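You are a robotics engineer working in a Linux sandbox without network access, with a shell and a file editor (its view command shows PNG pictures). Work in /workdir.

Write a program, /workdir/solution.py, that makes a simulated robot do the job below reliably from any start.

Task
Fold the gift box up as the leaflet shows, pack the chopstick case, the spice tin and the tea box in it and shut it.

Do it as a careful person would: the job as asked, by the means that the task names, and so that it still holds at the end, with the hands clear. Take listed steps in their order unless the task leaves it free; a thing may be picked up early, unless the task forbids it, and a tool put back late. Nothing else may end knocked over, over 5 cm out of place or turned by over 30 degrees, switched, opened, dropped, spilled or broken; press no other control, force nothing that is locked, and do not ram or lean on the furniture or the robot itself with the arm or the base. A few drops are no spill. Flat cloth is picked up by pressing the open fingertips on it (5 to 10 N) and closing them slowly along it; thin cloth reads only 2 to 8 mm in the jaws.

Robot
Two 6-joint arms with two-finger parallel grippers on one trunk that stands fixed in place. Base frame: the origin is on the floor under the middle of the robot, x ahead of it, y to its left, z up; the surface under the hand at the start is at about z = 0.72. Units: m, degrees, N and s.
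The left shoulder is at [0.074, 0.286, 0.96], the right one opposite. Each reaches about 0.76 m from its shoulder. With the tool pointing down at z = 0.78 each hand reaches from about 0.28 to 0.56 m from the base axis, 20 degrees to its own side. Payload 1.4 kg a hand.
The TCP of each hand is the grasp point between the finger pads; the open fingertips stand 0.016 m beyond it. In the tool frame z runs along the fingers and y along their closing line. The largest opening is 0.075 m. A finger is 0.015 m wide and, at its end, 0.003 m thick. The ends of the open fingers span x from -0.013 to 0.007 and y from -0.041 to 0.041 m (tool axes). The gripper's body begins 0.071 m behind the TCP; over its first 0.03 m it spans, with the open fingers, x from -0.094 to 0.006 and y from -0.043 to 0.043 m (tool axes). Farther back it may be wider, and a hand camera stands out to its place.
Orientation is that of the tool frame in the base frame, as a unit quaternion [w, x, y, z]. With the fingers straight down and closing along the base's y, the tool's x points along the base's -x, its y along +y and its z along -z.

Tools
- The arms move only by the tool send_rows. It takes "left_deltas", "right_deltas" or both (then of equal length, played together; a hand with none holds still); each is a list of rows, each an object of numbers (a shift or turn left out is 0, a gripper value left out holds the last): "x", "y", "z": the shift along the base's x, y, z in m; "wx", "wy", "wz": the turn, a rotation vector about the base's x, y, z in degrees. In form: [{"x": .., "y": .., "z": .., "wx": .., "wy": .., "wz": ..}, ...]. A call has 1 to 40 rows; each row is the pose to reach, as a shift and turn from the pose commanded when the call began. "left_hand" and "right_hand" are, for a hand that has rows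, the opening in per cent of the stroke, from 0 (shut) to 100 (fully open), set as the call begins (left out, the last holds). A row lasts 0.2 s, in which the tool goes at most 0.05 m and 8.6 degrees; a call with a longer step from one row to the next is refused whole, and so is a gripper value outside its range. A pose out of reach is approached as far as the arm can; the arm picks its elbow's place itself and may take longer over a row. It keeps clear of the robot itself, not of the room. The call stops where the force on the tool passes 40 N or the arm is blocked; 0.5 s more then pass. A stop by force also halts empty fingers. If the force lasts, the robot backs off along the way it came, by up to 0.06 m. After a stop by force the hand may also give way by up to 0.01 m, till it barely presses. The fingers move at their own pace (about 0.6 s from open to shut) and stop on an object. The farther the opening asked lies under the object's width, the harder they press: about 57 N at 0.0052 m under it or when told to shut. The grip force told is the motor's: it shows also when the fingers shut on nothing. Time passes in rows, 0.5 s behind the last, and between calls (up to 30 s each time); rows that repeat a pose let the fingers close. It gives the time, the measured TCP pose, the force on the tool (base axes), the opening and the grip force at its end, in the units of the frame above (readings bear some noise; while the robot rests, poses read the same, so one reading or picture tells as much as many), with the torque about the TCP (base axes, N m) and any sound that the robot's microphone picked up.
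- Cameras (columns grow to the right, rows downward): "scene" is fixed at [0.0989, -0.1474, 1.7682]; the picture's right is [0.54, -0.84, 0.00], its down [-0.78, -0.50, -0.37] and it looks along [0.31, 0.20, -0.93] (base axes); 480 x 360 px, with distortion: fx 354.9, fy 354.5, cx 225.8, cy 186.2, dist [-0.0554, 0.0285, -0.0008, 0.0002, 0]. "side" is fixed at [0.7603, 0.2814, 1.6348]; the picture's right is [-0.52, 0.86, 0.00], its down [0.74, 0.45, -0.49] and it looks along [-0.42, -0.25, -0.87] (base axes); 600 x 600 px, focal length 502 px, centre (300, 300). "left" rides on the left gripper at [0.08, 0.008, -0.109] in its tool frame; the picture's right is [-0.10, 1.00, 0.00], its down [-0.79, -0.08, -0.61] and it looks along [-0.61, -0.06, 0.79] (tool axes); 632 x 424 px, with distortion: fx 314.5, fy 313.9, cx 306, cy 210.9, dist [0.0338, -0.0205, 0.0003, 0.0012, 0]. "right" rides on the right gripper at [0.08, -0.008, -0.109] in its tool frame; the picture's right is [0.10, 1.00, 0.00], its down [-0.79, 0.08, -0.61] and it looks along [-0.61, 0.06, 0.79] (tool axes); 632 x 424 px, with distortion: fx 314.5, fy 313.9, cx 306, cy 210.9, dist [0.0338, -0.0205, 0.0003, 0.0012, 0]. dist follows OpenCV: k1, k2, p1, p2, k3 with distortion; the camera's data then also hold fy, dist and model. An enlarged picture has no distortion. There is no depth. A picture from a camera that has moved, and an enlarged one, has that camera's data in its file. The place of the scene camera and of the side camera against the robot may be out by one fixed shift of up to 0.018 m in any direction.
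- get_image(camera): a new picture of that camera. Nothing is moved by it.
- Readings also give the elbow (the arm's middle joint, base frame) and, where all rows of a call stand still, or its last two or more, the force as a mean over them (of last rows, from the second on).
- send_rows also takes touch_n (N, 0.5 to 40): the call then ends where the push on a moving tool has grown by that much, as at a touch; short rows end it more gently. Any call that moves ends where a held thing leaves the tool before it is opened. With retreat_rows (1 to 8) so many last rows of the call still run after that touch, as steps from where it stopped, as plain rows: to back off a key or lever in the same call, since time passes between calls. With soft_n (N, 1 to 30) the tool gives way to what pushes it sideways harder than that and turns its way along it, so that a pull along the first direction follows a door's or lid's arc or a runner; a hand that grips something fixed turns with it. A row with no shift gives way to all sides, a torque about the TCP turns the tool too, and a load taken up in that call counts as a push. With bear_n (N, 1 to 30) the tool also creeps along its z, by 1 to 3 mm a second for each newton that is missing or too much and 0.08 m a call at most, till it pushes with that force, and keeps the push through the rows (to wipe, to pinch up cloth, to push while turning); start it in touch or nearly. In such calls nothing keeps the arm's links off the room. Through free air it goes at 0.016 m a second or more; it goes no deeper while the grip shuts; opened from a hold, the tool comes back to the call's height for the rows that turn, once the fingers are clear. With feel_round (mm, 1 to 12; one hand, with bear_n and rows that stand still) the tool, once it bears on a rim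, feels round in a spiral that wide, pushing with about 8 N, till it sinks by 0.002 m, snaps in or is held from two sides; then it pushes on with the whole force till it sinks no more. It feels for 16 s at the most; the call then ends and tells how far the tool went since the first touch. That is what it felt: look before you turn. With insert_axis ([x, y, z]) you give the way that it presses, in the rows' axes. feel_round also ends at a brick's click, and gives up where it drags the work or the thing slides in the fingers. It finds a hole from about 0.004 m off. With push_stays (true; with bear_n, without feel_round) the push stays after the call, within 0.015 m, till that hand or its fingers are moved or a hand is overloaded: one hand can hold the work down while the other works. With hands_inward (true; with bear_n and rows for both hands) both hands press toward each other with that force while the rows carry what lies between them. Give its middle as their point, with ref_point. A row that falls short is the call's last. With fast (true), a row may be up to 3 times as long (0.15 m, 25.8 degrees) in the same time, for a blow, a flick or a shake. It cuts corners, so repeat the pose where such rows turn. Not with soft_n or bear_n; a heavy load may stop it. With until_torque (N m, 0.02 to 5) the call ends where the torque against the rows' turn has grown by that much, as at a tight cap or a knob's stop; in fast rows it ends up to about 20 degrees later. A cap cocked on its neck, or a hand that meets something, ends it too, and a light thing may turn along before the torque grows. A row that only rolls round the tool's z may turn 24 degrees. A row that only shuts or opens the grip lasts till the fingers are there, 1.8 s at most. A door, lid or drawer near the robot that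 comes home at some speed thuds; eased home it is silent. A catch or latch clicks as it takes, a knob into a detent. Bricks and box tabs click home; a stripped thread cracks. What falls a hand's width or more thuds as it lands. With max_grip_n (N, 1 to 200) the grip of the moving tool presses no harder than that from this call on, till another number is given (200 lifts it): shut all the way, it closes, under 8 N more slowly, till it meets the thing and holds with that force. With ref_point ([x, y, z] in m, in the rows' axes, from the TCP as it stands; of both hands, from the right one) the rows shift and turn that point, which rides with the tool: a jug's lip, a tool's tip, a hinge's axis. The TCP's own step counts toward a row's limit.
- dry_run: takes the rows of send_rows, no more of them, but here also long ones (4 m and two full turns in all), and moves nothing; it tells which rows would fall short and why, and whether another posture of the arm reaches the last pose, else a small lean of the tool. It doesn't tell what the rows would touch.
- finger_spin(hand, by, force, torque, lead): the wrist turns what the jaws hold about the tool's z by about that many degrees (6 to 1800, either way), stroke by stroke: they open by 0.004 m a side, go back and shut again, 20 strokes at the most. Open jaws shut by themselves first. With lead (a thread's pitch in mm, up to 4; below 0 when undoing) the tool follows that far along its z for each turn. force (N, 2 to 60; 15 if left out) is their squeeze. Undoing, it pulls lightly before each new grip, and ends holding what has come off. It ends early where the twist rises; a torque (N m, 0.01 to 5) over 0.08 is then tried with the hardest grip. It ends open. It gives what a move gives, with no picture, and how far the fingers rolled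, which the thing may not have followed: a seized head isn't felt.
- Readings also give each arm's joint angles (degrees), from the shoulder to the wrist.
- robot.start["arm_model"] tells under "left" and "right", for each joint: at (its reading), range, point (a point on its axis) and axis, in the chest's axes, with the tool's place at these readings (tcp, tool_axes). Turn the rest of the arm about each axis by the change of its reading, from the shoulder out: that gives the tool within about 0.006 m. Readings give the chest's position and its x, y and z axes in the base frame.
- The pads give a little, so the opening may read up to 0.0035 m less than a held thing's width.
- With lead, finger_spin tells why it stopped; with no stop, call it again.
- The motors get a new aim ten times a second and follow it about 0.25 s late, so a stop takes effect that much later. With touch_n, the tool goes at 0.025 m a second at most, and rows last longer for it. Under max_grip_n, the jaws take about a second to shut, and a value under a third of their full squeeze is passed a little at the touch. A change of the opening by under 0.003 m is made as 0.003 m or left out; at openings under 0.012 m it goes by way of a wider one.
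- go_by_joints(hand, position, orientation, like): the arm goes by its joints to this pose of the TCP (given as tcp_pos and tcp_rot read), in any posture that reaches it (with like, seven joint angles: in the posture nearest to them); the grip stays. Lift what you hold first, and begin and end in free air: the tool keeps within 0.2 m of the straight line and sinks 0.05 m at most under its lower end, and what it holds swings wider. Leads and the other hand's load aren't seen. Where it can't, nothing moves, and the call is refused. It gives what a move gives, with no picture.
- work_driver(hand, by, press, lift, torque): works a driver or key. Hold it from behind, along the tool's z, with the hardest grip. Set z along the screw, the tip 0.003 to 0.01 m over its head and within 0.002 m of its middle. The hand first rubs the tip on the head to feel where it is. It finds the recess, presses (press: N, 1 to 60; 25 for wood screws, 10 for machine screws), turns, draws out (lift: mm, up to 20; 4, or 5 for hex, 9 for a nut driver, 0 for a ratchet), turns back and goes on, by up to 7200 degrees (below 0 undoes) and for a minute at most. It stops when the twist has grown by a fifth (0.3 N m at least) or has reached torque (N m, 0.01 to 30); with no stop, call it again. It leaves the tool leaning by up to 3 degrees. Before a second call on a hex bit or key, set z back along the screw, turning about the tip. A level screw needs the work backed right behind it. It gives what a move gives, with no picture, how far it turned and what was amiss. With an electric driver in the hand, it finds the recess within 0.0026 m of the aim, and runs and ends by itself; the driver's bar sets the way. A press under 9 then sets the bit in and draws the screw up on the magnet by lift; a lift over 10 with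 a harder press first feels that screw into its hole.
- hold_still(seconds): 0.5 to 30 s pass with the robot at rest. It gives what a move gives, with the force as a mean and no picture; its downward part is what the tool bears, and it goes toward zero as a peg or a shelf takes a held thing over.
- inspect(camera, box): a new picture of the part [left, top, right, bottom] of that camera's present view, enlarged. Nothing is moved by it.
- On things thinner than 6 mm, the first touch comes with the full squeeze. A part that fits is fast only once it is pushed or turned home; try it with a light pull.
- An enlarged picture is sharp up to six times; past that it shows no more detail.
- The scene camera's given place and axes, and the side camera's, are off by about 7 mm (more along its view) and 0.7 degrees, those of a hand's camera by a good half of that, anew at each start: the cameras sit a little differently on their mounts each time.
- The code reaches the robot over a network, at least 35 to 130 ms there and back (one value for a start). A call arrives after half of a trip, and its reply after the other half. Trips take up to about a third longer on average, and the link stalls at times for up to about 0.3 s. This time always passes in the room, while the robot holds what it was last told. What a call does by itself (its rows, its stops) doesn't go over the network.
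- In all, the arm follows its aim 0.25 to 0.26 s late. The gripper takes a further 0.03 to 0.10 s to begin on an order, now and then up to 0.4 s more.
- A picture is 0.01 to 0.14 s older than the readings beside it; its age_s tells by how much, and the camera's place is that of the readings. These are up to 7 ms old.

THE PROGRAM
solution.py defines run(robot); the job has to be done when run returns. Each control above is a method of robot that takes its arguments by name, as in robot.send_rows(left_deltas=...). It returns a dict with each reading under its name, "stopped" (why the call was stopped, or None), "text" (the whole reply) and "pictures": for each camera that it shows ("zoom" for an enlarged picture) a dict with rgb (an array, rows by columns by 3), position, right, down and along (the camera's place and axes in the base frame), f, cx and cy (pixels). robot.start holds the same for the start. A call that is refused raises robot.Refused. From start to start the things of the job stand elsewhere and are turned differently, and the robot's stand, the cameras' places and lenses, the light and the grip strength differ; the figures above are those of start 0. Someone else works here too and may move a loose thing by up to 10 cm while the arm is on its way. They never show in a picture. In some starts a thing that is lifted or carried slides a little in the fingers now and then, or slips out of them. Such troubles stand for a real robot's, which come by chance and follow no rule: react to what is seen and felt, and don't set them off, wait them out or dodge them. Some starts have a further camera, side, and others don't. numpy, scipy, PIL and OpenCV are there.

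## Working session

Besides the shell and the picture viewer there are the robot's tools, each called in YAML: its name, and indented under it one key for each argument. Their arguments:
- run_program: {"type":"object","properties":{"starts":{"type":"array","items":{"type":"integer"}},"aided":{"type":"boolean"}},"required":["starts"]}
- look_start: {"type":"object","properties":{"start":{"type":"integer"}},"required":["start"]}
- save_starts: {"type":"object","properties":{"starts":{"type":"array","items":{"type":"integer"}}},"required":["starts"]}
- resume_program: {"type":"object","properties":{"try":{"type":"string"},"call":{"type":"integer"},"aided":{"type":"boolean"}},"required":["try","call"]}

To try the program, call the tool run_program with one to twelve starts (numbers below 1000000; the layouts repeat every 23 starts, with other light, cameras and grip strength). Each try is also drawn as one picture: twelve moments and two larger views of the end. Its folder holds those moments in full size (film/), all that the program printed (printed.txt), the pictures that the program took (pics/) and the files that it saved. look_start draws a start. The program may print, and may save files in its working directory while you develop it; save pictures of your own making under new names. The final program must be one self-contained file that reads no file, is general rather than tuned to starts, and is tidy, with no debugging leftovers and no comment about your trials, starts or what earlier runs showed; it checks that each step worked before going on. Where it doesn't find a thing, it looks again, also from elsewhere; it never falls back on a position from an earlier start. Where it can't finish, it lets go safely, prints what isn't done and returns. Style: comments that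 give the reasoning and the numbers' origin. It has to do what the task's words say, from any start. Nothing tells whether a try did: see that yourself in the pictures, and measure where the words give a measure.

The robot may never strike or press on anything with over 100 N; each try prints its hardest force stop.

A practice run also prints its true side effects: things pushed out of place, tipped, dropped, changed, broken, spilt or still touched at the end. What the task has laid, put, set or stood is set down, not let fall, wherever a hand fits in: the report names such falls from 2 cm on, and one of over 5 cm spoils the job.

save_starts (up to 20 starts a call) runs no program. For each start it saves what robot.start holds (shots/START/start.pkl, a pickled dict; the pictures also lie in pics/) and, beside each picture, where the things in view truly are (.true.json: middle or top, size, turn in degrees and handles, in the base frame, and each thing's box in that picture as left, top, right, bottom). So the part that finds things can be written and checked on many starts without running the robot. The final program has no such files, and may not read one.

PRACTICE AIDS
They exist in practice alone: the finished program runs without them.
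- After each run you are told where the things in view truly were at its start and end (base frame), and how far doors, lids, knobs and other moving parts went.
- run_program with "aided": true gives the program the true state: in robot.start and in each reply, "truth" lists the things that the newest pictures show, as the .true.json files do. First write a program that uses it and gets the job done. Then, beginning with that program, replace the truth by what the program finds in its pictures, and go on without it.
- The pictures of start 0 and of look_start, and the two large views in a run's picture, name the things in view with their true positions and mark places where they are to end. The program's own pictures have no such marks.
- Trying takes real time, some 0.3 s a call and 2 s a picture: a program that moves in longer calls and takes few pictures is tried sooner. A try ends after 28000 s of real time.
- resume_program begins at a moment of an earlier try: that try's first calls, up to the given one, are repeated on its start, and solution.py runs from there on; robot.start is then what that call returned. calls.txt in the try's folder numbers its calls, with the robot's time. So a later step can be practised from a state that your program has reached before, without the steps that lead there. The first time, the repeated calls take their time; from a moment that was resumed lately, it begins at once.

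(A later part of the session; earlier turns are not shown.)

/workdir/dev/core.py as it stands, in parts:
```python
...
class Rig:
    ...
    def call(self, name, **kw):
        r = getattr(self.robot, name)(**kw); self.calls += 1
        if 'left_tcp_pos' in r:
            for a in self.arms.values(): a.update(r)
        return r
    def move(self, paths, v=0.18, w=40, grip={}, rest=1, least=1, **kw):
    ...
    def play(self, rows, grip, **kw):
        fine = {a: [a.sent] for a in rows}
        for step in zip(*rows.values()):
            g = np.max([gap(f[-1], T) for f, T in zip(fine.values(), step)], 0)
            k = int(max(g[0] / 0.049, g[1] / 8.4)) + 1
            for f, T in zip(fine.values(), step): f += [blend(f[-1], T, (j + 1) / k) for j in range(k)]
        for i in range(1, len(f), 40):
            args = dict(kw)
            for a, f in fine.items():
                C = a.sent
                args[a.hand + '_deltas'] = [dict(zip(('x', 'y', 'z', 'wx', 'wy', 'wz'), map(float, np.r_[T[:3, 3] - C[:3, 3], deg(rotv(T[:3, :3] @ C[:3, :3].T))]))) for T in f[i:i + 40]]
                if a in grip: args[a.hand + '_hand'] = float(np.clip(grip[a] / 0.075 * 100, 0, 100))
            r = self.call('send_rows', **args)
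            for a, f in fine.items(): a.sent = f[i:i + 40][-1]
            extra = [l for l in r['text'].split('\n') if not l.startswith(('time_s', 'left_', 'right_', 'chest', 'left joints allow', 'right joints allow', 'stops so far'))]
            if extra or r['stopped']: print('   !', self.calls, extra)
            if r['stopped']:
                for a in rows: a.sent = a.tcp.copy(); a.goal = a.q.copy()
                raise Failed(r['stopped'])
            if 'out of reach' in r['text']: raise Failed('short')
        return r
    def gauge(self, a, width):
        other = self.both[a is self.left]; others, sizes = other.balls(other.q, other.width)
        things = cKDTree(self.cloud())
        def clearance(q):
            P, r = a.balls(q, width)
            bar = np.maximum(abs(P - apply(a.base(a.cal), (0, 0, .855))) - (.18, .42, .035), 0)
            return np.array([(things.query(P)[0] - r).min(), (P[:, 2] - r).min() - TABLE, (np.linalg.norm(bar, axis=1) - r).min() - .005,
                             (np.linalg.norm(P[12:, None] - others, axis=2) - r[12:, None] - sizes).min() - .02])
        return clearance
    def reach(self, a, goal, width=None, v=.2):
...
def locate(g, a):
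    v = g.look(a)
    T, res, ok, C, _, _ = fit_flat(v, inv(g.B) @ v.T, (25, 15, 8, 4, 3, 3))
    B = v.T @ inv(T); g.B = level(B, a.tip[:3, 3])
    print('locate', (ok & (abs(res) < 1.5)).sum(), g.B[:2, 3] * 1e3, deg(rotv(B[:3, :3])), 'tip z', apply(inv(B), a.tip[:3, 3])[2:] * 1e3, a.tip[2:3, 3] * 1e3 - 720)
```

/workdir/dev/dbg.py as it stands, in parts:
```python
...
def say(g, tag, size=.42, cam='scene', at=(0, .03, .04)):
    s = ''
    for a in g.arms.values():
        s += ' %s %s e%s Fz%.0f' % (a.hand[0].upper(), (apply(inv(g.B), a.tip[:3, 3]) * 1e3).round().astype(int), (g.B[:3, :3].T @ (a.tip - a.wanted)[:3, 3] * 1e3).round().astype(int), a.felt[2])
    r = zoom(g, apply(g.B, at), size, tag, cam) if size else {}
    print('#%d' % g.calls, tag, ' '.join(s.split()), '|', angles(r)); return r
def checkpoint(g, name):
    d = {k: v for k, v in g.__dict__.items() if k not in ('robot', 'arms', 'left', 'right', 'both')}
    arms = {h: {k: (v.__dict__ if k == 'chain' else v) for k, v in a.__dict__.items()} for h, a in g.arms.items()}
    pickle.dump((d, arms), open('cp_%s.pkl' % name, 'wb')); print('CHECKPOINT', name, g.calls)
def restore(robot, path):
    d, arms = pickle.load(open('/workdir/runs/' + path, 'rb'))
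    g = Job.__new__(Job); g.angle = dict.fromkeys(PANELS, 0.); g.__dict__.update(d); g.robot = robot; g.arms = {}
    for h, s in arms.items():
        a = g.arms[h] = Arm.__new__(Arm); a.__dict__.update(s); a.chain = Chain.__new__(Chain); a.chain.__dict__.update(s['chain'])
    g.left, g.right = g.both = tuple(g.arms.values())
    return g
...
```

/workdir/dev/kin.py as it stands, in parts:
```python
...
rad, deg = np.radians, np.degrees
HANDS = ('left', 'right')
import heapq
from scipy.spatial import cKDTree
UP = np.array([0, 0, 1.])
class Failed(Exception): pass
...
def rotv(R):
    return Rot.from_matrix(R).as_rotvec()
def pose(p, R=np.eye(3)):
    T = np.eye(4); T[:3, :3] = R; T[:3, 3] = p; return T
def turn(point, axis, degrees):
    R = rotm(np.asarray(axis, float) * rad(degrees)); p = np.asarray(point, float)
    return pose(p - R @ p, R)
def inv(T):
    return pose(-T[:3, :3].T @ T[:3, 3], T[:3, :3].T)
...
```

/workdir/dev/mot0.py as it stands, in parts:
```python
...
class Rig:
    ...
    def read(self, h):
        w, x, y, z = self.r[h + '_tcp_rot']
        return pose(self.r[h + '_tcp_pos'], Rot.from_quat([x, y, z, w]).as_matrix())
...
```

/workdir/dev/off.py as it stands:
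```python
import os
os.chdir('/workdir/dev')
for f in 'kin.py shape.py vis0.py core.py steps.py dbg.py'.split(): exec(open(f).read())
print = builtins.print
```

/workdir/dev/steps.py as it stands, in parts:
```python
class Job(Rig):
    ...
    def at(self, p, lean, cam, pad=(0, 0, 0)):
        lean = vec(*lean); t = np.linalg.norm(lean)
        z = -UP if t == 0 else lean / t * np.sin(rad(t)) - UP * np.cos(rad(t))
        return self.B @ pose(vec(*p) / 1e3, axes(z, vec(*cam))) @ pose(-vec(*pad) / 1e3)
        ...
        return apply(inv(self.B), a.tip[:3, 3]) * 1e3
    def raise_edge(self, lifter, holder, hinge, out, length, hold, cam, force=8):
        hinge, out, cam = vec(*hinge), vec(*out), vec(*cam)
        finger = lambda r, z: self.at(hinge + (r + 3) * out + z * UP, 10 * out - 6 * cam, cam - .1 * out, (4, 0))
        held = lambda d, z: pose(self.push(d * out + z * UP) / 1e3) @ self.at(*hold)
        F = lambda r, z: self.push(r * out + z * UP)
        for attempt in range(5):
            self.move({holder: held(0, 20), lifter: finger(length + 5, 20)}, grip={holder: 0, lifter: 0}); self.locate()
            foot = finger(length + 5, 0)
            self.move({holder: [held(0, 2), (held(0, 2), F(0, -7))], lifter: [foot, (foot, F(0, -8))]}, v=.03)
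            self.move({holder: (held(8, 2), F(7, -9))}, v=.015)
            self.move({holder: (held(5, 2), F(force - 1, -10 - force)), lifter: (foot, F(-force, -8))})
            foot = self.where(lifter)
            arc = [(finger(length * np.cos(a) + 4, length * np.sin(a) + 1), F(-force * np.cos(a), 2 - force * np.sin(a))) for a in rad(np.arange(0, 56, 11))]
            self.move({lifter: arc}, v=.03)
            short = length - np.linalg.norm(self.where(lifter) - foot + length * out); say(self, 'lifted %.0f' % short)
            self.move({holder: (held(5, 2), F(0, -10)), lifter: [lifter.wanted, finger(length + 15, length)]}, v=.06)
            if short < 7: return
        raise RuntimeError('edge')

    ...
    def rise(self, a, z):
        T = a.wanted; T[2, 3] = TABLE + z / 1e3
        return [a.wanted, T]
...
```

```bash
cd /workdir; dev/last 4 400 e free
```

```text
042_start4
#128 locate bw=76 fw=83 lbe=-1 lfe=-1 lid=-6 rfe=-1 | box 371 -3 -90 tilt 0
#131 ear L [-34 0 3] e[-5 0 -1] Fz26 R [54 40 14] e[ 0 -1 0] Fz4 | bw=68 fw=83 lbe=-1 lfe=-1 rbe=153 rfe=-1 rlw=-1 | box 371 -3 -90 tilt 0
#133 free L [-34 0 2] e[-5 0 -2] Fz27 R [169 20 35] e[1 2 1] Fz2 | bw=68 fw=83 lbe=-1 lfe=-1 rbe=86 rfe=-1 | box 371 -3 -90 tilt 0
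#136 ear L [-34 0 2] e[-5 0 -2] Fz26 R [ 55 -39 14] e[1 3 0] Fz3 | bw=68 fw=78 lbe=-1 lfe=-1 rbe=86 rfe=156 | box 371 -3 -90 tilt 0
#138 free L [-33 0 3] e[-5 -1 -2] Fz26 R [169 -19 34] e[ 1 -1 0] Fz-3 | bw=68 fw=78 lbe=-1 lfe=-1 rbe=86 rfe=88 | box 371 -3 -90 tilt 0
#144 locate bw=68 fw=78 lbe=-1 rbe=86 rfe=88 | box 371 -4 -90 tilt 0
#147 ear L [-55 42 13] e[-1 0 -1] Fz3 R [30 -3 0] e[ 2 -2 -4] Fz24 | bw=70 fw=78 lbe=157 lfe=-1 rbe=86 rfe=88 | box 371 -4 -90 tilt 0
#149 free L [-170 21 34] e[-1 2 0] Fz2 R [31 -3 0] e[ 3 -2 -4] Fz24 | bw=70 fw=78 lbe=89 lfe=-1 rbe=86 rfe=88 | box 371 -4 -90 tilt 0
#152 ear L [-53 -38 13] e[ 0 3 -1] Fz2 R [30 -3 0] e[ 2 -3 -4] Fz24 | bw=70 fw=80 lbe=89 lfe=157 rbe=86 rfe=88 | box 371 -4 -90 tilt 0
#154 free L [-169 -18 34] e[-1 1 0] Fz-3 R [30 -3 0] e[ 2 -3 -4] Fz23 | bw=70 fw=80 lbe=89 lfe=88 rbe=86 rfe=88 | box 371 -4 -90 tilt 0
#157 locate lbe=89 lfe=88 rbe=86 rfe=88 rlw=-1 | box 372 -3 -90 tilt 0
CHECKPOINT ears 157
```

```bash
cd /workdir/dev
python3 - <<'E'
s=open('steps.py').read()
s=s.replace("def raise_edge(self, lifter, holder, hinge, out, length, hold, cam, force=8):","def raise_edge(self, lifter, holder, hinge, out, length, hold, cam, width=0, force=8):")
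s=s.replace("self.move({holder: held(0, 20), lifter: finger(length + 5, 20)}, grip={holder: 0, lifter: 0}); self.locate()","self.reach(holder, held(0, 15), width); self.reach(lifter, finger(length + 5, 20), 0); self.locate()")
s+='''
    def side_edge(self, s):
        a, holder = self.both[::-s]
        self.raise_edge(a, holder, (157.6 * s, 0), (s, 0), 60.4, ((-45 * s, 0), (35 * s, 0), (-s, 0), (4, 0)), (0, -1), .04)
        self.move({holder: self.rise(holder, 12)}); self.locate()
    def side(self, s):
        a, holder = self.both[::-s]
        def jaw(x, z, lean, width=0):
            T = self.at((x * s, -24, z), (-lean * s, 0), (0, -1))
            return turn(T[:3, 3], T[:3, 1], -8) @ T @ pose((0, -s * width / 2e3, 0))
        def up(r, angle):
            c, n = np.cos(rad(angle)), np.sin(rad(angle))
            return jaw(90.7 + r * c + 4 * n, r * n - 4 * c, 45)
        def over(angle, width, lean, r=47):
            c, n = np.cos(rad(angle)), np.sin(rad(angle))
            return jaw(88 - r * n + 2 * c, 65 + r * c + n, lean, width)
        spot = self.at((-52 * s, 0, 2), (38 * s, 0), (-s, 0), (4, 0))
        self.move({holder: [pose(.01 * UP) @ spot, spot, (spot, -14 * UP)], a: up(150, 8)}, v=.05)
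        self.move({a: [up(135, 4), up(108, 5), up(108, 15), up(108, 30)]}, v=.06); say(self, 'under')
        self.move({a: [up(107, d) for d in (45, 60, 75, 90, 104)]}, v=.08); say(self, 'up')
        self.move({a: over(40, 58, 45)}, grip={a: .058}, v=.07, rest=2); say(self, 'open')
        self.move({a: [over(55, 58, 42), over(70, 58, 32)]}, v=.05); say(self, 'over')
        self.move({a: [over(90, 58, 22), over(110, 58, 15)]}, v=.05); say(self, 'over')
        for d, w in ((125, 44), (145, 32), (162, 20), (178, 8)):
            self.move({a: over(d, w, (180 - d) / 6)}, grip={a: w / 1e3}, v=.05); say(self, 'in')
        self.move({a: a.wanted}, grip={a: 0}, rest=5, max_grip_n=25); say(self, 'shut')
        self.move({a: a.wanted}, grip={a: .025}, rest=3); self.move({a: self.rise(a, 90)}); say(self, 'free')
'''
open('steps.py','w').write(s)
E
cat > e7.py <<'E'
Job.locate = true_locate
@guarded
def run(robot):
    g = restore(robot, '042_start4/cp_ears.pkl')
    g.side_edge(-1); checkpoint(g, 'edge'); g.side(-1)
E
./b; python3 -c "
exec(open('/workdir/dev/off.py').read()); g=restore(None,'042_start4/cp_ears.pkl')
for s in (-1,1):
  T=g.at((90*s,-24,50),(0,0),(0,-1)); T=turn(T[:3,3],T[:3,1],-8)@T@pose((0,-s*.03,0)); np.set_printoptions(precision=3); print(inv(g.B)@T)"
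```

```text
[[ 0.    -1.     0.    -0.12 ]
 [-0.99   0.     0.139 -0.024]
 [-0.139  0.    -0.99   0.05 ]
 [ 0.     0.     0.     1.   ]]
[[ 0.    -1.     0.     0.12 ]
 [-0.99   0.     0.139 -0.024]
 [-0.139  0.    -0.99   0.05 ]
 [ 0.     0.     0.     1.   ]]
```

resume_program:
  try: "042_start4"
  call: 157
  aided: true

```text
start 4: the program ran to its end; ended at 314 s after 21 calls; force stops 0; side effects: gift box is still touched; gift box left side is still touched; gift box left inner is still touched; gift box right front ear is still touched; gift box right back ear is still touched; picture: runs/043_start4/film.png
truly, at the start (base frame, m): gift box middle [0.332, 0.069, 0.721], turned -90.0 degrees; chopstick case middle [0.431, 0.337, 0.728], turned 170.0 degrees; gift box inside top [0.336, 0.069, 0.722], turned -90.0 degrees; spice tin middle [0.288, -0.252, 0.729], turned 9.0 degrees; tea box middle [0.471, -0.228, 0.729], turned 17.0 degrees; gift box right inner wall middle [0.332, -0.119, 0.721], turned to 0.0 degrees (shut 90.0, open 0.0); gift box right wall top middle [0.332, -0.087, 0.721], turned to 0.0 degrees (shut 90.0, open 0.0); gift box right outer wall middle [0.332, -0.053, 0.721], turned to -0.0 degrees (shut 90.0, open 0.0); gift box left outer wall middle [0.333, 0.191, 0.721], turned to -0.0 degrees (shut 90.0, open 0.0); gift box left back ear middle [0.418, 0.182, 0.721], turned to 0.0 degrees (shut 90.0, open 0.0); gift box back wall middle [0.419, 0.068, 0.721], turned to -0.0 degrees (shut 90.0, open 0.0); gift box right front ear middle [0.247, -0.044, 0.721], turned to -0.0 degrees (shut 90.0, open 0.0); gift box left wall top middle [0.333, 0.224, 0.721], turned to 0.0 degrees (shut 90.0, open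 0.0); gift box right back ear middle [0.417, -0.045, 0.721], turned to 0.0 degrees (shut 90.0, open 0.0); gift box left front ear middle [0.247, 0.182, 0.721], turned to -0.0 degrees (shut 90.0, open 0.0); gift box front wall middle [0.246, 0.069, 0.721], turned to 0.0 degrees (shut 90.0, open 0.0)
truly, at the end (base frame, m): gift box middle [0.373, 0.0, 0.721], turned -90.0 degrees; chopstick case middle [0.431, 0.337, 0.728], turned 170.0 degrees; gift box inside top [0.377, 0.0, 0.722], turned -90.0 degrees; spice tin middle [0.288, -0.252, 0.729], turned 9.0 degrees; tea box middle [0.407, -0.271, 0.729], turned 72.0 degrees; gift box left inner wall middle [0.372, 0.044, 0.805], turned to 18.1 degrees (shut 90.0, open 0.0); gift box left wall top middle [0.372, 0.064, 0.78], turned to -2.8 degrees (shut 90.0, open 0.0); gift box right back ear middle [0.417, -0.097, 0.756], turned to 70.0 degrees (shut 90.0, open 0.0); gift box right front ear middle [0.327, -0.1, 0.757], turned to 63.8 degrees (shut 90.0, open 0.0); gift box left front ear middle [0.318, 0.068, 0.754], turned to 145.4 degrees (shut 90.0, open 0.0); gift box right outer wall middle [0.373, -0.122, 0.721], turned to 0.2 degrees (shut 90.0, open 0.0); gift box left outer wall middle [0.372, 0.078, 0.749], turned to 114.6 degrees (shut 90.0, open 0.0); gift box front wall middle [0.305, 0.0, 0.749], turned to 68.2 degrees (shut 90.0, open 0.0); gift box back wall middle [0.439, 0.0, 0.75], turned to 70.5 degrees (shut 90.0, open 0.0); gift box left back ear middle [0.426, 0.067, 0.753], turned to 150.0 degrees (shut 90.0, open 0.0); gift box right wall top middle [0.373, -0.155, 0.721], turned to 0.1 degrees (shut 90.0, open 0.0)
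truly, parts that move: gift box right inner wall turns from 90 (shut) to 0 (open) degrees: 0 at the start, 0 to 0.2 on the way, 0.2 at the end; gift box right wall top turns from 90 (shut) to 0 (open) degrees: 0 at the start, 0 to 0.1 on the way, 0.1 at the end; gift box right outer wall turns from 90 (shut) to 0 (open) degrees: -0 at the start, -0 to 0.2 on the way, 0.2 at the end; gift box left outer wall turns from 90 (shut) to 0 (open) degrees: -0 at the start, -0 to 114.6 on the way, 114.6 at the end; gift box left back ear turns from 90 (shut) to 0 (open) degrees: 0 at the start, -1 to 156.8 on the way, 150 at the end; gift box back wall turns from 90 (shut) to 0 (open) degrees: -0 at the start, -0 to 76 on the way, 70.5 at the end; gift box right front ear turns from 90 (shut) to 0 (open) degrees: -0 at the start, -0.7 to 156.1 on the way, 63.8 at the end; gift box left wall top turns from 90 (shut) to 0 (open) degrees: 0 at the start, -2.8 to 11.7 on the way, -2.8 at the end
```

```bash
cd /workdir; dev/last 4 400 lifted under up open over in shut free
```

```text
043_start4
#160 locate bw=70 fw=80 lid=-8 rbe=86 rfe=88 | box 372 -3 -90 tilt 0
#165 lifted 0 L [-194 2 51] e[ 5 -2 0] Fz1 R [33 -5 2] e[-3 -5 -2] Fz10 | bw=70 fw=80 lbe=88 lfe=88 liw=48 lwt=12 rbe=84 rfe=78 | box 373 1 -90 tilt 0
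#168 locate bw=70 fw=80 lfe=88 liw=20 rbe=84 rfe=78 | box 373 1 -90 tilt 0
CHECKPOINT edge 168
#171 under L [-188 -22 49] e[-2 2 -2] Fz-4 R [49 -3 2] e[ 1 -3 -3] Fz20 | bw=71 fw=79 lfe=88 liw=31 low=13 lwt=6 rbe=70 rfe=52 | box 373 0 -90 tilt 0
#173 up L [-70 -25 103] e[-1 -1 -2] Fz2 R [49 -3 2] e[ 0 -3 -2] Fz20 | bw=71 fw=79 lbe=88 lfe=88 liw=38 low=83 lwt=9 rbe=70 rfe=52 | box 373 0 -90 tilt 0
#175 open L [-78 -23 88] e[2 1 6] Fz6 R [49 -3 2] e[ 0 -3 -2] Fz19 | bw=71 fw=79 lbe=89 lfe=88 liw=22 low=85 rbe=70 rfe=52 | box 373 0 -90 tilt 0
#177 over L [-61 -20 80] e[ 8 4 13] Fz2 R [49 -3 2] e[ 0 -3 -2] Fz19 | bw=71 fw=76 lbe=110 lfe=116 liw=23 low=97 lwt=1 rbe=70 rfe=57 | box 373 0 -90 tilt 0
   ! 178 ['stopped in row 5 (left hand): the held thing left the tool; the commanded pose is now the measured one']
ne 617, in run
    try: f(robot)
         ~^^^^^^^
  File "solution.py", line 625, in run
    g.side_edge(-1); checkpoint(g, 'edge'); g.side(-1)
                                            ~~~~~~^^^^
  File "solution.py", line 554, in side
    self.move({a: [over(90, 58, 22), over(110, 58, 15)]}, v=.05); say(self, 'over')
    ~~~~~~~~~^^^^^^^^^^^^^^^^^^^^^^^^^^^^^^^^^^^^^^^^^^^^^^^^^^^
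  File "solution.py", line 298, in move
    return self.play(rows, grip, **kw)
           ~~~~~~~~~^^^^^^^^^^^^^^^^^^
  File "solution.py", line 317, in play
    raise Failed(r['stopped'])
<run_path>.Failed: stopped in row 5 (left hand): the held thing left the tool; the commanded pose is now the measured one
```

View /workdir/dev/t.png

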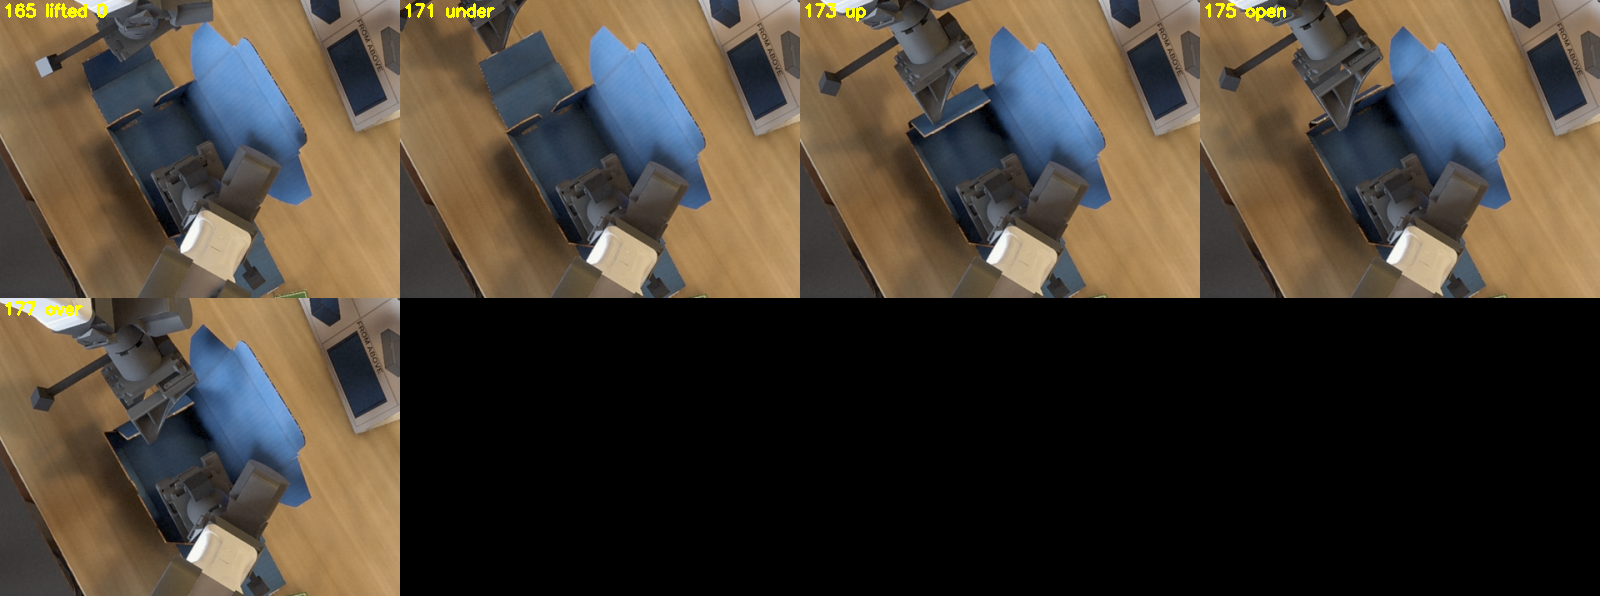

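```bash
cd /workdir/dev; python3 - <<'E'
s=open('steps.py').read()
s=s.replace("((-45 * s, 0), (35 * s, 0), (-s, 0), (4, 0))","((-32 * s, 0), (33 * s, 0), (-s, 0), (4, 0))")
i=s.index("        def over(angle")
s=s[:i]+'''        def over(angle, width, lean, r=44):
            c, n = np.cos(rad(angle)), np.sin(rad(angle))
            return jaw(88 - r * n + 2 * c, 66 + r * c + n, lean, width)
        spot = self.at((-34 * s, 0, 2), (33 * s, 0), (-s, 0), (4, 0))
        self.move({holder: [pose(.01 * UP) @ spot, spot, (spot, -14 * UP)], a: up(150, 8)}, v=.05)
        self.move({a: [up(135, 4), up(108, 5), up(108, 15), up(108, 30)]}, v=.06)
        self.move({a: [up(107, d) for d in (45, 60, 75, 90, 100)]}, v=.08); say(self, 'up')
        self.move({a: [over(40, 0, 42), over(58, 0, 30), over(75, 0, 10)]}, v=.05); say(self, 'over')
        for w in (14, 28, 42, 56): self.move({a: over(75, w, 10)}, grip={a: w / 1e3}, rest=0)
        say(self, 'open')
        self.move({a: [over(95, 56, 10), over(115, 56, 10)]}, v=.05); say(self, 'over')
        for d, w in ((125, 43), (143, 32), (160, 21), (177, 10)):
            self.move({a: over(d, w, (180 - d) / 6)}, grip={a: w / 1e3}, v=.08); say(self, 'in')
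        self.move({a: a.wanted}, grip={a: 0}, rest=5, max_grip_n=25); say(self, 'shut')
        self.move({a: a.wanted}, grip={a: .025}, rest=3); self.move({a: self.rise(a, 90)}); say(self, 'free')
'''
open('steps.py','w').write(s)
s=open('core.py').read()
i=s.index("        for i in range(1, len(f), 40):"); j=s.index("    def gauge")
s=s[:i]+'''        i = 1
        while i < len(f):
            args = dict(kw)
            for a, f in fine.items():
                C = a.sent
                args[a.hand + '_deltas'] = [dict(zip(('x', 'y', 'z', 'wx', 'wy', 'wz'), map(float, np.r_[T[:3, 3] - C[:3, 3], deg(rotv(T[:3, :3] @ C[:3, :3].T))]))) for T in f[i:i + 40]]
                if a in grip: args[a.hand + '_hand'] = float(np.clip(grip[a] / 0.075 * 100, 0, 100))
            r = self.call('send_rows', **args)
            for a, f in fine.items(): a.sent = f[i:i + 40][-1]
            extra = [l for l in r['text'].split('\\n') if not l.startswith(('time_s', 'left_', 'right_', 'chest', 'left joints allow', 'right joints allow', 'stops so far'))]
            if extra or r['stopped']: print('   !', self.calls, extra)
            if r['stopped']:
                for a in rows: a.sent = a.tcp.copy()
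                if 'held thing left' not in r['stopped']:
                    for a in rows: a.goal = a.q.copy()
                    raise Failed(r['stopped'])
            if 'out of reach' in r['text']: raise Failed('short')
            i += int(re.search(r'row (\\d+)', r['stopped'])[1]) if r['stopped'] else 40
        return r
'''+s[j:]
open('core.py','w').write(s)
E
sed -i 's/^import heapq/import heapq, re/' kin.py; ./b
```

```text
(no output)
```

resume_program:
  try: "042_start4"
  call: 157
  aided: true

```text
start 4: the program ran to its end; ended at 328 s after 37 calls; force stops 0; side effects: gift box is still touched; gift box left inner is still touched; picture: runs/044_start4/film.png
truly, at the start (base frame, m): gift box middle [0.332, 0.069, 0.721], turned -90.0 degrees; chopstick case middle [0.431, 0.337, 0.728], turned 170.0 degrees; gift box inside top [0.336, 0.069, 0.722], turned -90.0 degrees; spice tin middle [0.288, -0.252, 0.729], turned 9.0 degrees; tea box middle [0.471, -0.228, 0.729], turned 17.0 degrees; gift box right inner wall middle [0.332, -0.119, 0.721], turned to 0.0 degrees (shut 90.0, open 0.0); gift box right wall top middle [0.332, -0.087, 0.721], turned to 0.0 degrees (shut 90.0, open 0.0); gift box right outer wall middle [0.332, -0.053, 0.721], turned to -0.0 degrees (shut 90.0, open 0.0); gift box left outer wall middle [0.333, 0.191, 0.721], turned to -0.0 degrees (shut 90.0, open 0.0); gift box left back ear middle [0.418, 0.182, 0.721], turned to 0.0 degrees (shut 90.0, open 0.0); gift box back wall middle [0.419, 0.068, 0.721], turned to -0.0 degrees (shut 90.0, open 0.0); gift box right front ear middle [0.247, -0.044, 0.721], turned to -0.0 degrees (shut 90.0, open 0.0); gift box left wall top middle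 [0.333, 0.224, 0.721], turned to 0.0 degrees (shut 90.0, open 0.0); gift box right back ear middle [0.417, -0.045, 0.721], turned to 0.0 degrees (shut 90.0, open 0.0); gift box left front ear middle [0.247, 0.182, 0.721], turned to -0.0 degrees (shut 90.0, open 0.0); gift box front wall middle [0.246, 0.069, 0.721], turned to 0.0 degrees (shut 90.0, open 0.0)
truly, at the end (base frame, m): gift box middle [0.373, 0.0, 0.721], turned -91.0 degrees; chopstick case middle [0.431, 0.337, 0.728], turned 170.0 degrees; gift box inside top [0.377, 0.0, 0.722], turned -91.0 degrees; spice tin middle [0.288, -0.252, 0.729], turned 9.0 degrees; tea box middle [0.407, -0.271, 0.729], turned 72.0 degrees; gift box left inner wall middle [0.375, 0.111, 0.8], turned to 70.1 degrees (shut 90.0, open 0.0); gift box right front ear middle [0.335, -0.088, 0.755], turned to 88.2 degrees (shut 90.0, open 0.0); gift box right back ear middle [0.414, -0.09, 0.757], turned to 86.4 degrees (shut 90.0, open 0.0); gift box front wall middle [0.311, 0.001, 0.751], turned to 79.1 degrees (shut 90.0, open 0.0); gift box left wall top middle [0.375, 0.128, 0.774], turned to 1.8 degrees (shut 90.0, open 0.0); gift box right outer wall middle [0.371, -0.122, 0.721], turned to 0.6 degrees (shut 90.0, open 0.0); gift box back wall middle [0.439, -0.001, 0.75], turned to 71.3 degrees (shut 90.0, open 0.0); gift box left front ear middle [0.337, 0.09, 0.755], turned to 88.4 degrees (shut 90.0, open 0.0); gift box left outer wall middle [0.375, 0.109, 0.747], turned to 55.2 degrees (shut 90.0, open 0.0); gift box left back ear middle [0.417, 0.089, 0.757], turned to 88.6 degrees (shut 90.0, open 0.0); gift box right wall top middle [0.371, -0.155, 0.722], turned to 0.1 degrees (shut 90.0, open 0.0)
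truly, parts that move: gift box right inner wall turns from 90 (shut) to 0 (open) degrees: 0 at the start, 0 to 0.2 on the way, 0.2 at the end; gift box right wall top turns from 90 (shut) to 0 (open) degrees: 0 at the start, 0 to 0.1 on the way, 0.1 at the end; gift box right outer wall turns from 90 (shut) to 0 (open) degrees: -0 at the start, -0 to 0.6 on the way, 0.6 at the end; gift box left outer wall turns from 90 (shut) to 0 (open) degrees: -0 at the start, -0 to 94.4 on the way, 55.2 at the end; gift box left back ear turns from 90 (shut) to 0 (open) degrees: 0 at the start, 0 to 104.1 on the way, 88.6 at the end; gift box back wall turns from 90 (shut) to 0 (open) degrees: -0 at the start, -0 to 71.4 on the way, 71.3 at the end; gift box right front ear turns from 90 (shut) to 0 (open) degrees: -0 at the start, -0 to 88.3 on the way, 88.2 at the end; gift box left wall top turns from 90 (shut) to 0 (open) degrees: 0 at the start, -0.3 to 14.5 on the way, 1.8 at the end
```

```bash
cd /workdir; dev/last 4 400 open over in shut free
```

```text
044_start4
#160 locate bw=70 fw=80 lfe=88 lid=-8 rbe=86 rfe=88 | box 372 -3 -90 tilt 0
#165 lifted 0 L [-193 3 51] e[ 6 -1 0] Fz2 R [22 -5 2] e[-2 -4 -2] Fz11 | bw=70 fw=80 lbe=88 lfe=88 liw=48 lwt=12 rbe=86 rfe=88 | box 372 0 -90 tilt 0
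#168 locate bw=70 fw=80 lbe=88 lfe=88 liw=20 rbe=86 rfe=88 | box 372 0 -90 tilt 0
CHECKPOINT edge 168
#172 up L [-77 -25 104] e[-1 -1 -2] Fz2 R [34 -2 1] e[ 3 -2 -3] Fz18 | bw=70 fw=80 lbe=88 lfe=88 liw=36 low=81 lwt=8 rbe=86 rfe=88 | box 372 0 -90 tilt 0
#174 over L [-41 -21 81] e[5 3 2] Fz0 R [34 -2 1] e[ 3 -2 -3] Fz18 | bw=70 fw=79 lbe=95 lfe=99 liw=58 low=92 lwt=14 rbe=86 rfe=88 | box 372 0 -90 tilt 0
#179 open L [-72 -22 76] e[2 2 2] Fz1 R [34 -2 1] e[ 3 -2 -3] Fz18 | bw=70 fw=79 lbe=89 lfe=88 liw=70 low=86 lwt=10 rbe=86 rfe=88 | box 372 0 -90 tilt 0
#181 over L [-68 -22 49] e[7 2 5] Fz4 R [34 -2 1] e[ 3 -2 -3] Fz17 | bw=70 fw=79 lbe=96 lfe=89 liw=96 low=89 lwt=9 rbe=86 rfe=88 | box 372 0 -90 tilt 0
#183 in L [-67 -22 47] e[5 2 9] Fz7 R [34 -2 1] e[ 3 -2 -3] Fz18 | bw=71 fw=79 lbe=100 lfe=98 liw=105 low=92 lwt=1 rbe=86 rfe=88 | box 372 0 -90 tilt 0
#185 in L [-66 -22 46] e[10 2 16] Fz11 R [34 -2 1] e[ 3 -2 -3] Fz16 | bw=71 fw=79 lbe=104 lfe=110 liw=106 low=94 lwt=1 rbe=86 rfe=88 | box 372 0 -90 tilt 0
#187 in L [-67 -22 45] e[15 2 21] Fz15 R [34 -2 1] e[ 3 -2 -3] Fz18 | bw=71 fw=79 lbe=104 lfe=112 liw=107 low=94 lwt=2 rbe=86 rfe=88 | box 372 0 -90 tilt 0
#189 in L [-67 -21 44] e[21 3 22] Fz12 R [34 -2 1] e[ 3 -2 -3] Fz18 | bw=71 fw=79 lbe=101 lfe=110 liw=107 low=94 lwt=4 rbe=86 rfe=88 | box 372 0 -90 tilt 0
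#191 shut L [-71 -21 43] e[17 2 21] Fz15 R [34 -2 1] e[ 3 -2 -3] Fz18 | bw=71 fw=79 lbe=92 lfe=99 liw=117 low=91 lwt=1 rbe=86 rfe=88 | box 372 0 -90 tilt 0
   ! 193 ['stopped in row 5 (left hand): the held thing left the tool; the commanded pose is now the measured one']
#194 free L [-85 -17 98] e[3 6 8] Fz-0 R [33 0 4] e[2 0 0] Fz6 | bw=71 fw=79 lbe=89 lfe=88 liw=70 low=55 lwt=2 rbe=86 rfe=88 row=1 | box 373 0 -91 tilt 0
```

View /workdir/dev/t.png

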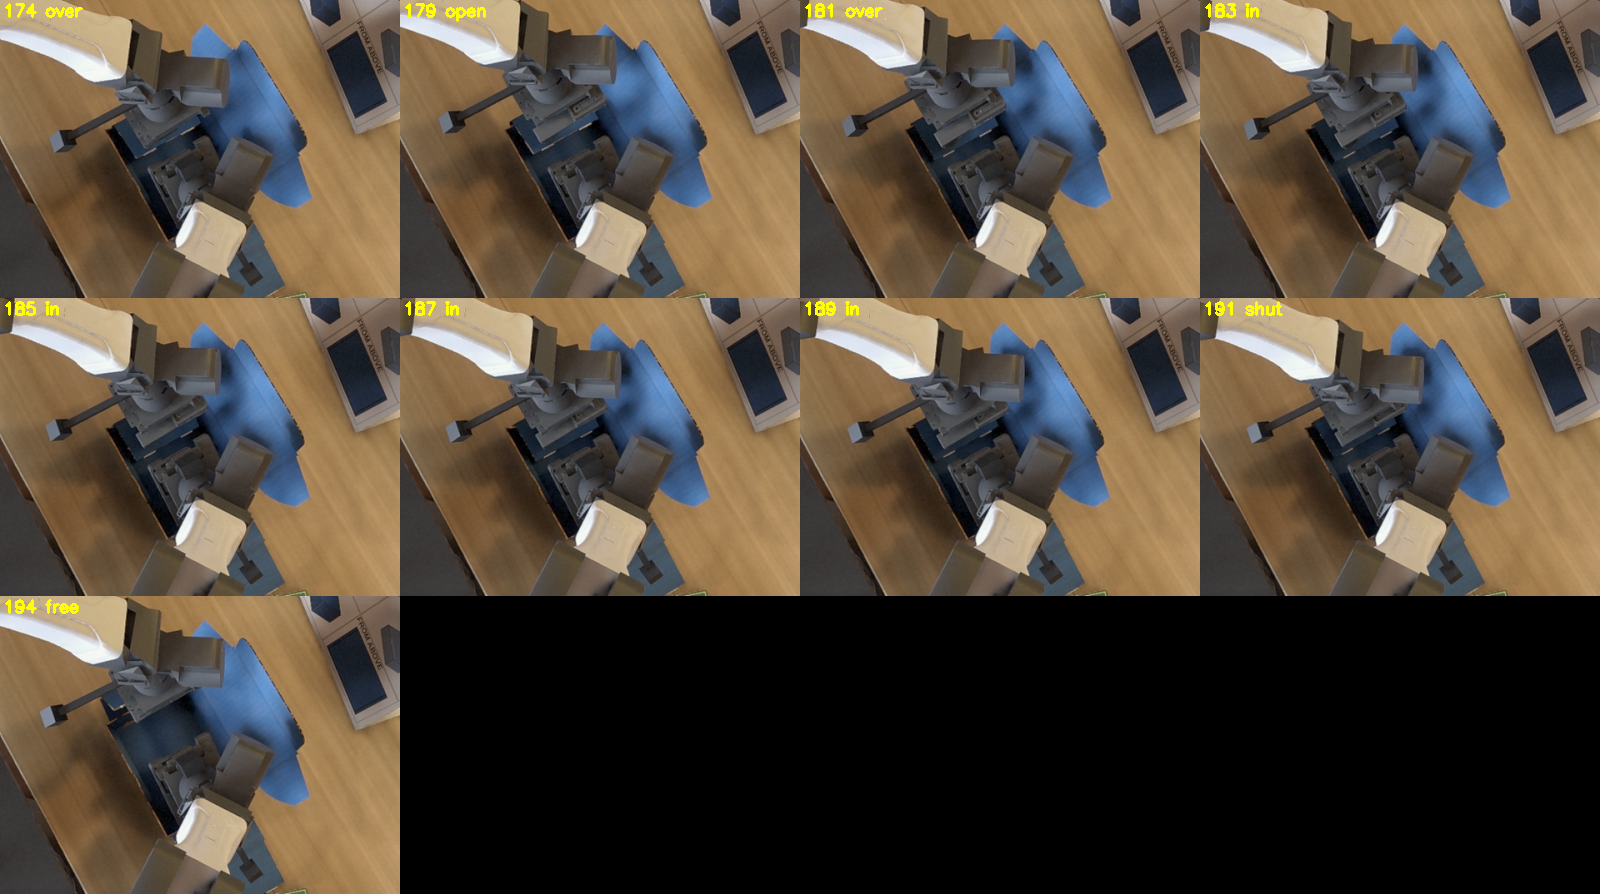

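```bash
cd /workdir; grep -H -A2 "fw=1[567]" runs/*/out.txt | sed 's/L \[.*|\( [a-z]\)/\1/' | cut -c1-200 | head -40
```

```text
runs/032_start4/out.txt:#84 front flat  box 393 -31 -3 tilt 0
runs/032_start4/out.txt:#87 under  box 393 -31 -3 tilt 0
runs/032_start4/out.txt:#89 up  box 393 -31 -3 tilt 0
runs/032_start4/out.txt-#91 left  box 394 -26 -3 tilt 0
runs/032_start4/out.txt-#93 over  box 394 -26 -3 tilt 0
```

```bash
cd /workdir; tail -9 runs/032_start4/out.txt | cut -c1-200; grep -H "168\|16[0-9]\.[0-9]" runs/0[12]*/out.txt | cut -c1-230 | grep -i "wall\|tuck\|flap" | head -5
```

```text
#87 under L [ -2 258 33] e[0 0 1] Fz-3 R [23 -9 8] e[0 0 3] Fz11 | fw=166 lfe=-77 rfe=-77 tf=3 | box 393 -31 -3 tilt 0
#89 up L [-3 37 46] e[-1 -2 -1] Fz1 R [23 -9 8] e[ 0 -1 3] Fz12 | fw=166 lfe=-78 rfe=-78 | box 393 -31 -3 tilt 0
#91 left L [-3 37 47] e[-1 -1 0] Fz2 R [ -1 -222 69] e[ 0 -2 -1] Fz1 | fw=99 lfe=-44 rfe=-44 | box 394 -26 -3 tilt 0
#93 over L [-1 9 13] e[ 1 1 -2] Fz2 R [ -1 -223 70] e[-1 -3 -1] Fz2 | fw=99 lfe=-44 rfe=-44 | box 394 -26 -3 tilt 0
#95 free L [ 1 161 60] e[0 1 0] Fz-3 R [ -1 -223 70] e[-1 -3 -1] Fz1 | fw=99 lfe=-44 tf=3 | box 394 -26 -3 tilt 0
#96 locate fw=99 lfe=-44 tf=3 | box 394 -26 -3 tilt 0
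#98 stand L [ 0 150 61] e[1 1 1] Fz-2 R [ 0 68 199] e[ 0 1 -1] Fz-1 | fw=99 tf=3 | box 394 -26 -3 tilt 0
#100 done L [ 0 150 61] e[1 1 1] Fz-4 R [ 0 -60 151] e[1 0 1] Fz-0 | fw=99 lfe=-44 rfe=-44 tf=3 | box 394 -26 -3 tilt 0
CHECKPOINT walls 100
```

```bash
cd /workdir/dev; python3 - <<'E'
s=open('steps.py').read()
s=s.replace('''        spot = self.at((-34 * s, 0, 2), (33 * s, 0), (-s, 0), (4, 0))
        self.move({holder: [pose(.01 * UP) @ spot, spot, (spot, -14 * UP)], a: up(150, 8)}, v=.05)
''','''        spot = self.at((-34 * s, -6, 2), (32 * s, 7), (-32 * s, -7), (4, 0))
        self.move({holder: [pose(.01 * UP) @ spot, spot, (spot, -14 * UP)]}, v=.05, grip={holder: .03})
        prod = lambda x, y, z: self.at((x * s, y, z), (-55 * s, 0), (s, 0))
        self.reach(a, prod(116, 145, 100)); self.move({a: prod(116, 62, 100)}, v=.06, rest=5); say(self, 'prod')
        self.move({a: [prod(116, 90, 100), prod(160, 90, 100)]}, v=.06)
        self.reach(a, prod(66, -95, 40)); self.move({a: [prod(66, -57, 40), prod(66, -85, 40)]}, v=.05); say(self, 'prod')
        self.reach(a, up(150, 8)); checkpoint(self, 'prod')
''')
open('steps.py','w').write(s)
E
cat > e7.py <<'E'
Job.locate = true_locate
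@guarded
def run(robot):
    g = restore(robot, '044_start4/cp_edge.pkl')
    g.side(-1)
E
./b
```

```text
(no output)
```

resume_program:
  try: "044_start4"
  call: 168
  aided: true

```text
start 4: the program ran to its end; ended at 350 s after 34 calls; force stops 0; side effects: none; picture: runs/045_start4/film.png
truly, at the start (base frame, m): gift box middle [0.332, 0.069, 0.721], turned -90.0 degrees; chopstick case middle [0.431, 0.337, 0.728], turned 170.0 degrees; gift box inside top [0.336, 0.069, 0.722], turned -90.0 degrees; spice tin middle [0.288, -0.252, 0.729], turned 9.0 degrees; tea box middle [0.471, -0.228, 0.729], turned 17.0 degrees; gift box right inner wall middle [0.332, -0.119, 0.721], turned to 0.0 degrees (shut 90.0, open 0.0); gift box right wall top middle [0.332, -0.087, 0.721], turned to 0.0 degrees (shut 90.0, open 0.0); gift box right outer wall middle [0.332, -0.053, 0.721], turned to -0.0 degrees (shut 90.0, open 0.0); gift box left outer wall middle [0.333, 0.191, 0.721], turned to -0.0 degrees (shut 90.0, open 0.0); gift box left back ear middle [0.418, 0.182, 0.721], turned to 0.0 degrees (shut 90.0, open 0.0); gift box back wall middle [0.419, 0.068, 0.721], turned to -0.0 degrees (shut 90.0, open 0.0); gift box right front ear middle [0.247, -0.044, 0.721], turned to -0.0 degrees (shut 90.0, open 0.0); gift box left wall top middle [0.333, 0.224, 0.721], turned to 0.0 degrees (shut 90.0, open 0.0); gift box right back ear middle [0.417, -0.045, 0.721], turned to 0.0 degrees (shut 90.0, open 0.0); gift box left front ear middle [0.247, 0.182, 0.721], turned to -0.0 degrees (shut 90.0, open 0.0); gift box front wall middle [0.246, 0.069, 0.721], turned to 0.0 degrees (shut 90.0, open 0.0)
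truly, at the end (base frame, m): gift box middle [0.374, 0.001, 0.721], turned -91.0 degrees; chopstick case middle [0.431, 0.337, 0.728], turned 170.0 degrees; gift box inside top [0.378, 0.0, 0.722], turned -91.0 degrees; spice tin middle [0.288, -0.252, 0.729], turned 9.0 degrees; tea box middle [0.407, -0.271, 0.729], turned 72.0 degrees; gift box right front ear middle [0.34, -0.088, 0.752], turned to 88.2 degrees (shut 90.0, open 0.0); gift box left inner wall middle [0.375, 0.105, 0.789], turned to 73.8 degrees (shut 90.0, open 0.0); gift box front wall middle [0.316, 0.001, 0.752], turned to 86.9 degrees (shut 90.0, open 0.0); gift box right back ear middle [0.41, -0.09, 0.755], turned to 86.4 degrees (shut 90.0, open 0.0); gift box right outer wall middle [0.372, -0.121, 0.721], turned to 0.1 degrees (shut 90.0, open 0.0); gift box left wall top middle [0.375, 0.131, 0.772], turned to 25.2 degrees (shut 90.0, open 0.0); gift box left front ear middle [0.342, 0.09, 0.752], turned to 88.4 degrees (shut 90.0, open 0.0); gift box back wall middle [0.436, 0.0, 0.752], turned to 78.9 degrees (shut 90.0, open 0.0); gift box left outer wall middle [0.375, 0.111, 0.745], turned to 51.0 degrees (shut 90.0, open 0.0); gift box left back ear middle [0.412, 0.089, 0.755], turned to 88.6 degrees (shut 90.0, open 0.0); gift box left lid wing middle [0.457, 0.105, 0.836], turned to 5.1 degrees (shut 90.0, open 0.0)
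truly, parts that move: gift box right inner wall turns from 90 (shut) to 0 (open) degrees: 0 at the start, 0 to 0.2 on the way, 0.2 at the end; gift box right wall top turns from 90 (shut) to 0 (open) degrees: 0 at the start, 0 to 0.1 on the way, 0.1 at the end; gift box right outer wall turns from 90 (shut) to 0 (open) degrees: -0 at the start, -0 to 0.2 on the way, 0.1 at the end; gift box left outer wall turns from 90 (shut) to 0 (open) degrees: -0 at the start, -0 to 90.9 on the way, 51 at the end; gift box left back ear turns from 90 (shut) to 0 (open) degrees: 0 at the start, 0 to 102.7 on the way, 88.6 at the end; gift box back wall turns from 90 (shut) to 0 (open) degrees: -0 at the start, -0 to 89.4 on the way, 78.9 at the end; gift box right front ear turns from 90 (shut) to 0 (open) degrees: -0 at the start, -0 to 88.3 on the way, 88.2 at the end; gift box left wall top turns from 90 (shut) to 0 (open) degrees: 0 at the start, -0.3 to 52.6 on the way, 25.2 at the end
```

```bash
cd /workdir; dev/last 4 400 prod over shut free
```

```text
045_start4
#172 prod L [-117 69 102] e[-1 6 1] Fz-0 R [34 -9 1] e[ 3 -3 -3] Fz18 | bw=89 fw=80 lbe=88 llw=17 lid=-6 rbe=86 rfe=88 | box 373 0 -90 tilt 0
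#176 prod L [-67 -86 39] e[-1 -1 -1] Fz-3 R [34 -9 1] e[ 3 -3 -3] Fz19 | bw=79 fw=87 lbe=88 lfe=88 lid=-6 rbe=86 rfe=88 | box 373 0 -90 tilt 0
CHECKPOINT prod 177
#180 up L [-77 -25 105] e[-1 -1 -1] Fz1 R [34 -9 1] e[ 3 -3 -3] Fz19 | bw=79 fw=87 lbe=88 lfe=88 liw=37 llw=5 low=80 lwt=8 rbe=86 rfe=88 | box 373 0 -90 tilt 0
#182 over L [-42 -21 81] e[4 3 2] Fz1 R [34 -9 1] e[ 3 -3 -3] Fz19 | bw=79 fw=87 lbe=89 lfe=89 liw=62 low=88 lwt=15 rbe=86 rfe=88 | box 373 0 -90 tilt 0
#187 open L [-74 -24 73] e[0 0 0] Fz-0 R [34 -9 1] e[ 3 -3 -3] Fz18 | bw=79 fw=87 lbe=89 lfe=89 liw=76 low=82 lwt=10 rbe=86 rfe=88 | box 373 0 -90 tilt 0
#189 over L [-72 -23 47] e[3 1 3] Fz4 R [34 -9 1] e[ 3 -3 -3] Fz20 | bw=79 fw=87 lbe=95 lfe=89 liw=105 low=86 lwt=6 rbe=86 rfe=88 | box 373 0 -90 tilt 0
#191 in L [-68 -23 44] e[4 1 6] Fz6 R [34 -9 1] e[ 3 -3 -3] Fz19 | bw=80 fw=87 lbe=103 lfe=91 liw=110 low=90 lwt=3 rbe=86 rfe=88 | box 373 0 -90 tilt 0
#193 in L [-70 -22 43] e[ 6 1 13] Fz7 R [34 -9 1] e[ 3 -3 -3] Fz19 | bw=81 fw=87 lbe=101 lfe=102 liw=115 low=91 lwt=1 rbe=86 rfe=88 | box 373 0 -90 tilt 0
   ! 194 ['stopped in row 2 (left hand): the held thing left the tool; the commanded pose is now the measured one']
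#195 in L [-82 -24 21] e[-1 0 -3] Fz-0 R [33 -7 4] e[ 2 -1 0] Fz6 | bw=81 fw=87 lbe=90 lfe=90 liw=129 low=90 lwt=30 rbe=86 rfe=88 | box 373 0 -90 tilt 0
#197 in L [-88 -23 21] e[ 1 1 -1] Fz0 R [33 -7 5] e[ 2 -1 1] Fz4 | bw=81 fw=87 lbe=90 lfe=90 liw=128 low=90 lwt=46 rbe=86 rfe=88 | box 373 0 -90 tilt 0
#199 shut L [-89 -25 19] e[-1 -1 -3] Fz-4 R [33 -7 5] e[ 2 -1 1] Fz4 | bw=81 fw=87 lbe=90 lfe=90 liw=127 low=90 lwt=53 rbe=86 rfe=88 | box 373 0 -90 tilt 0
#202 free L [-84 -16 97] e[4 7 7] Fz-1 R [32 -6 5] e[ 1 -1 1] Fz1 | bw=79 fw=87 lbe=89 lfe=88 liw=74 llw=5 low=51 lwt=25 rbe=86 rfe=88 | box 374 1 -91 tilt 0
```

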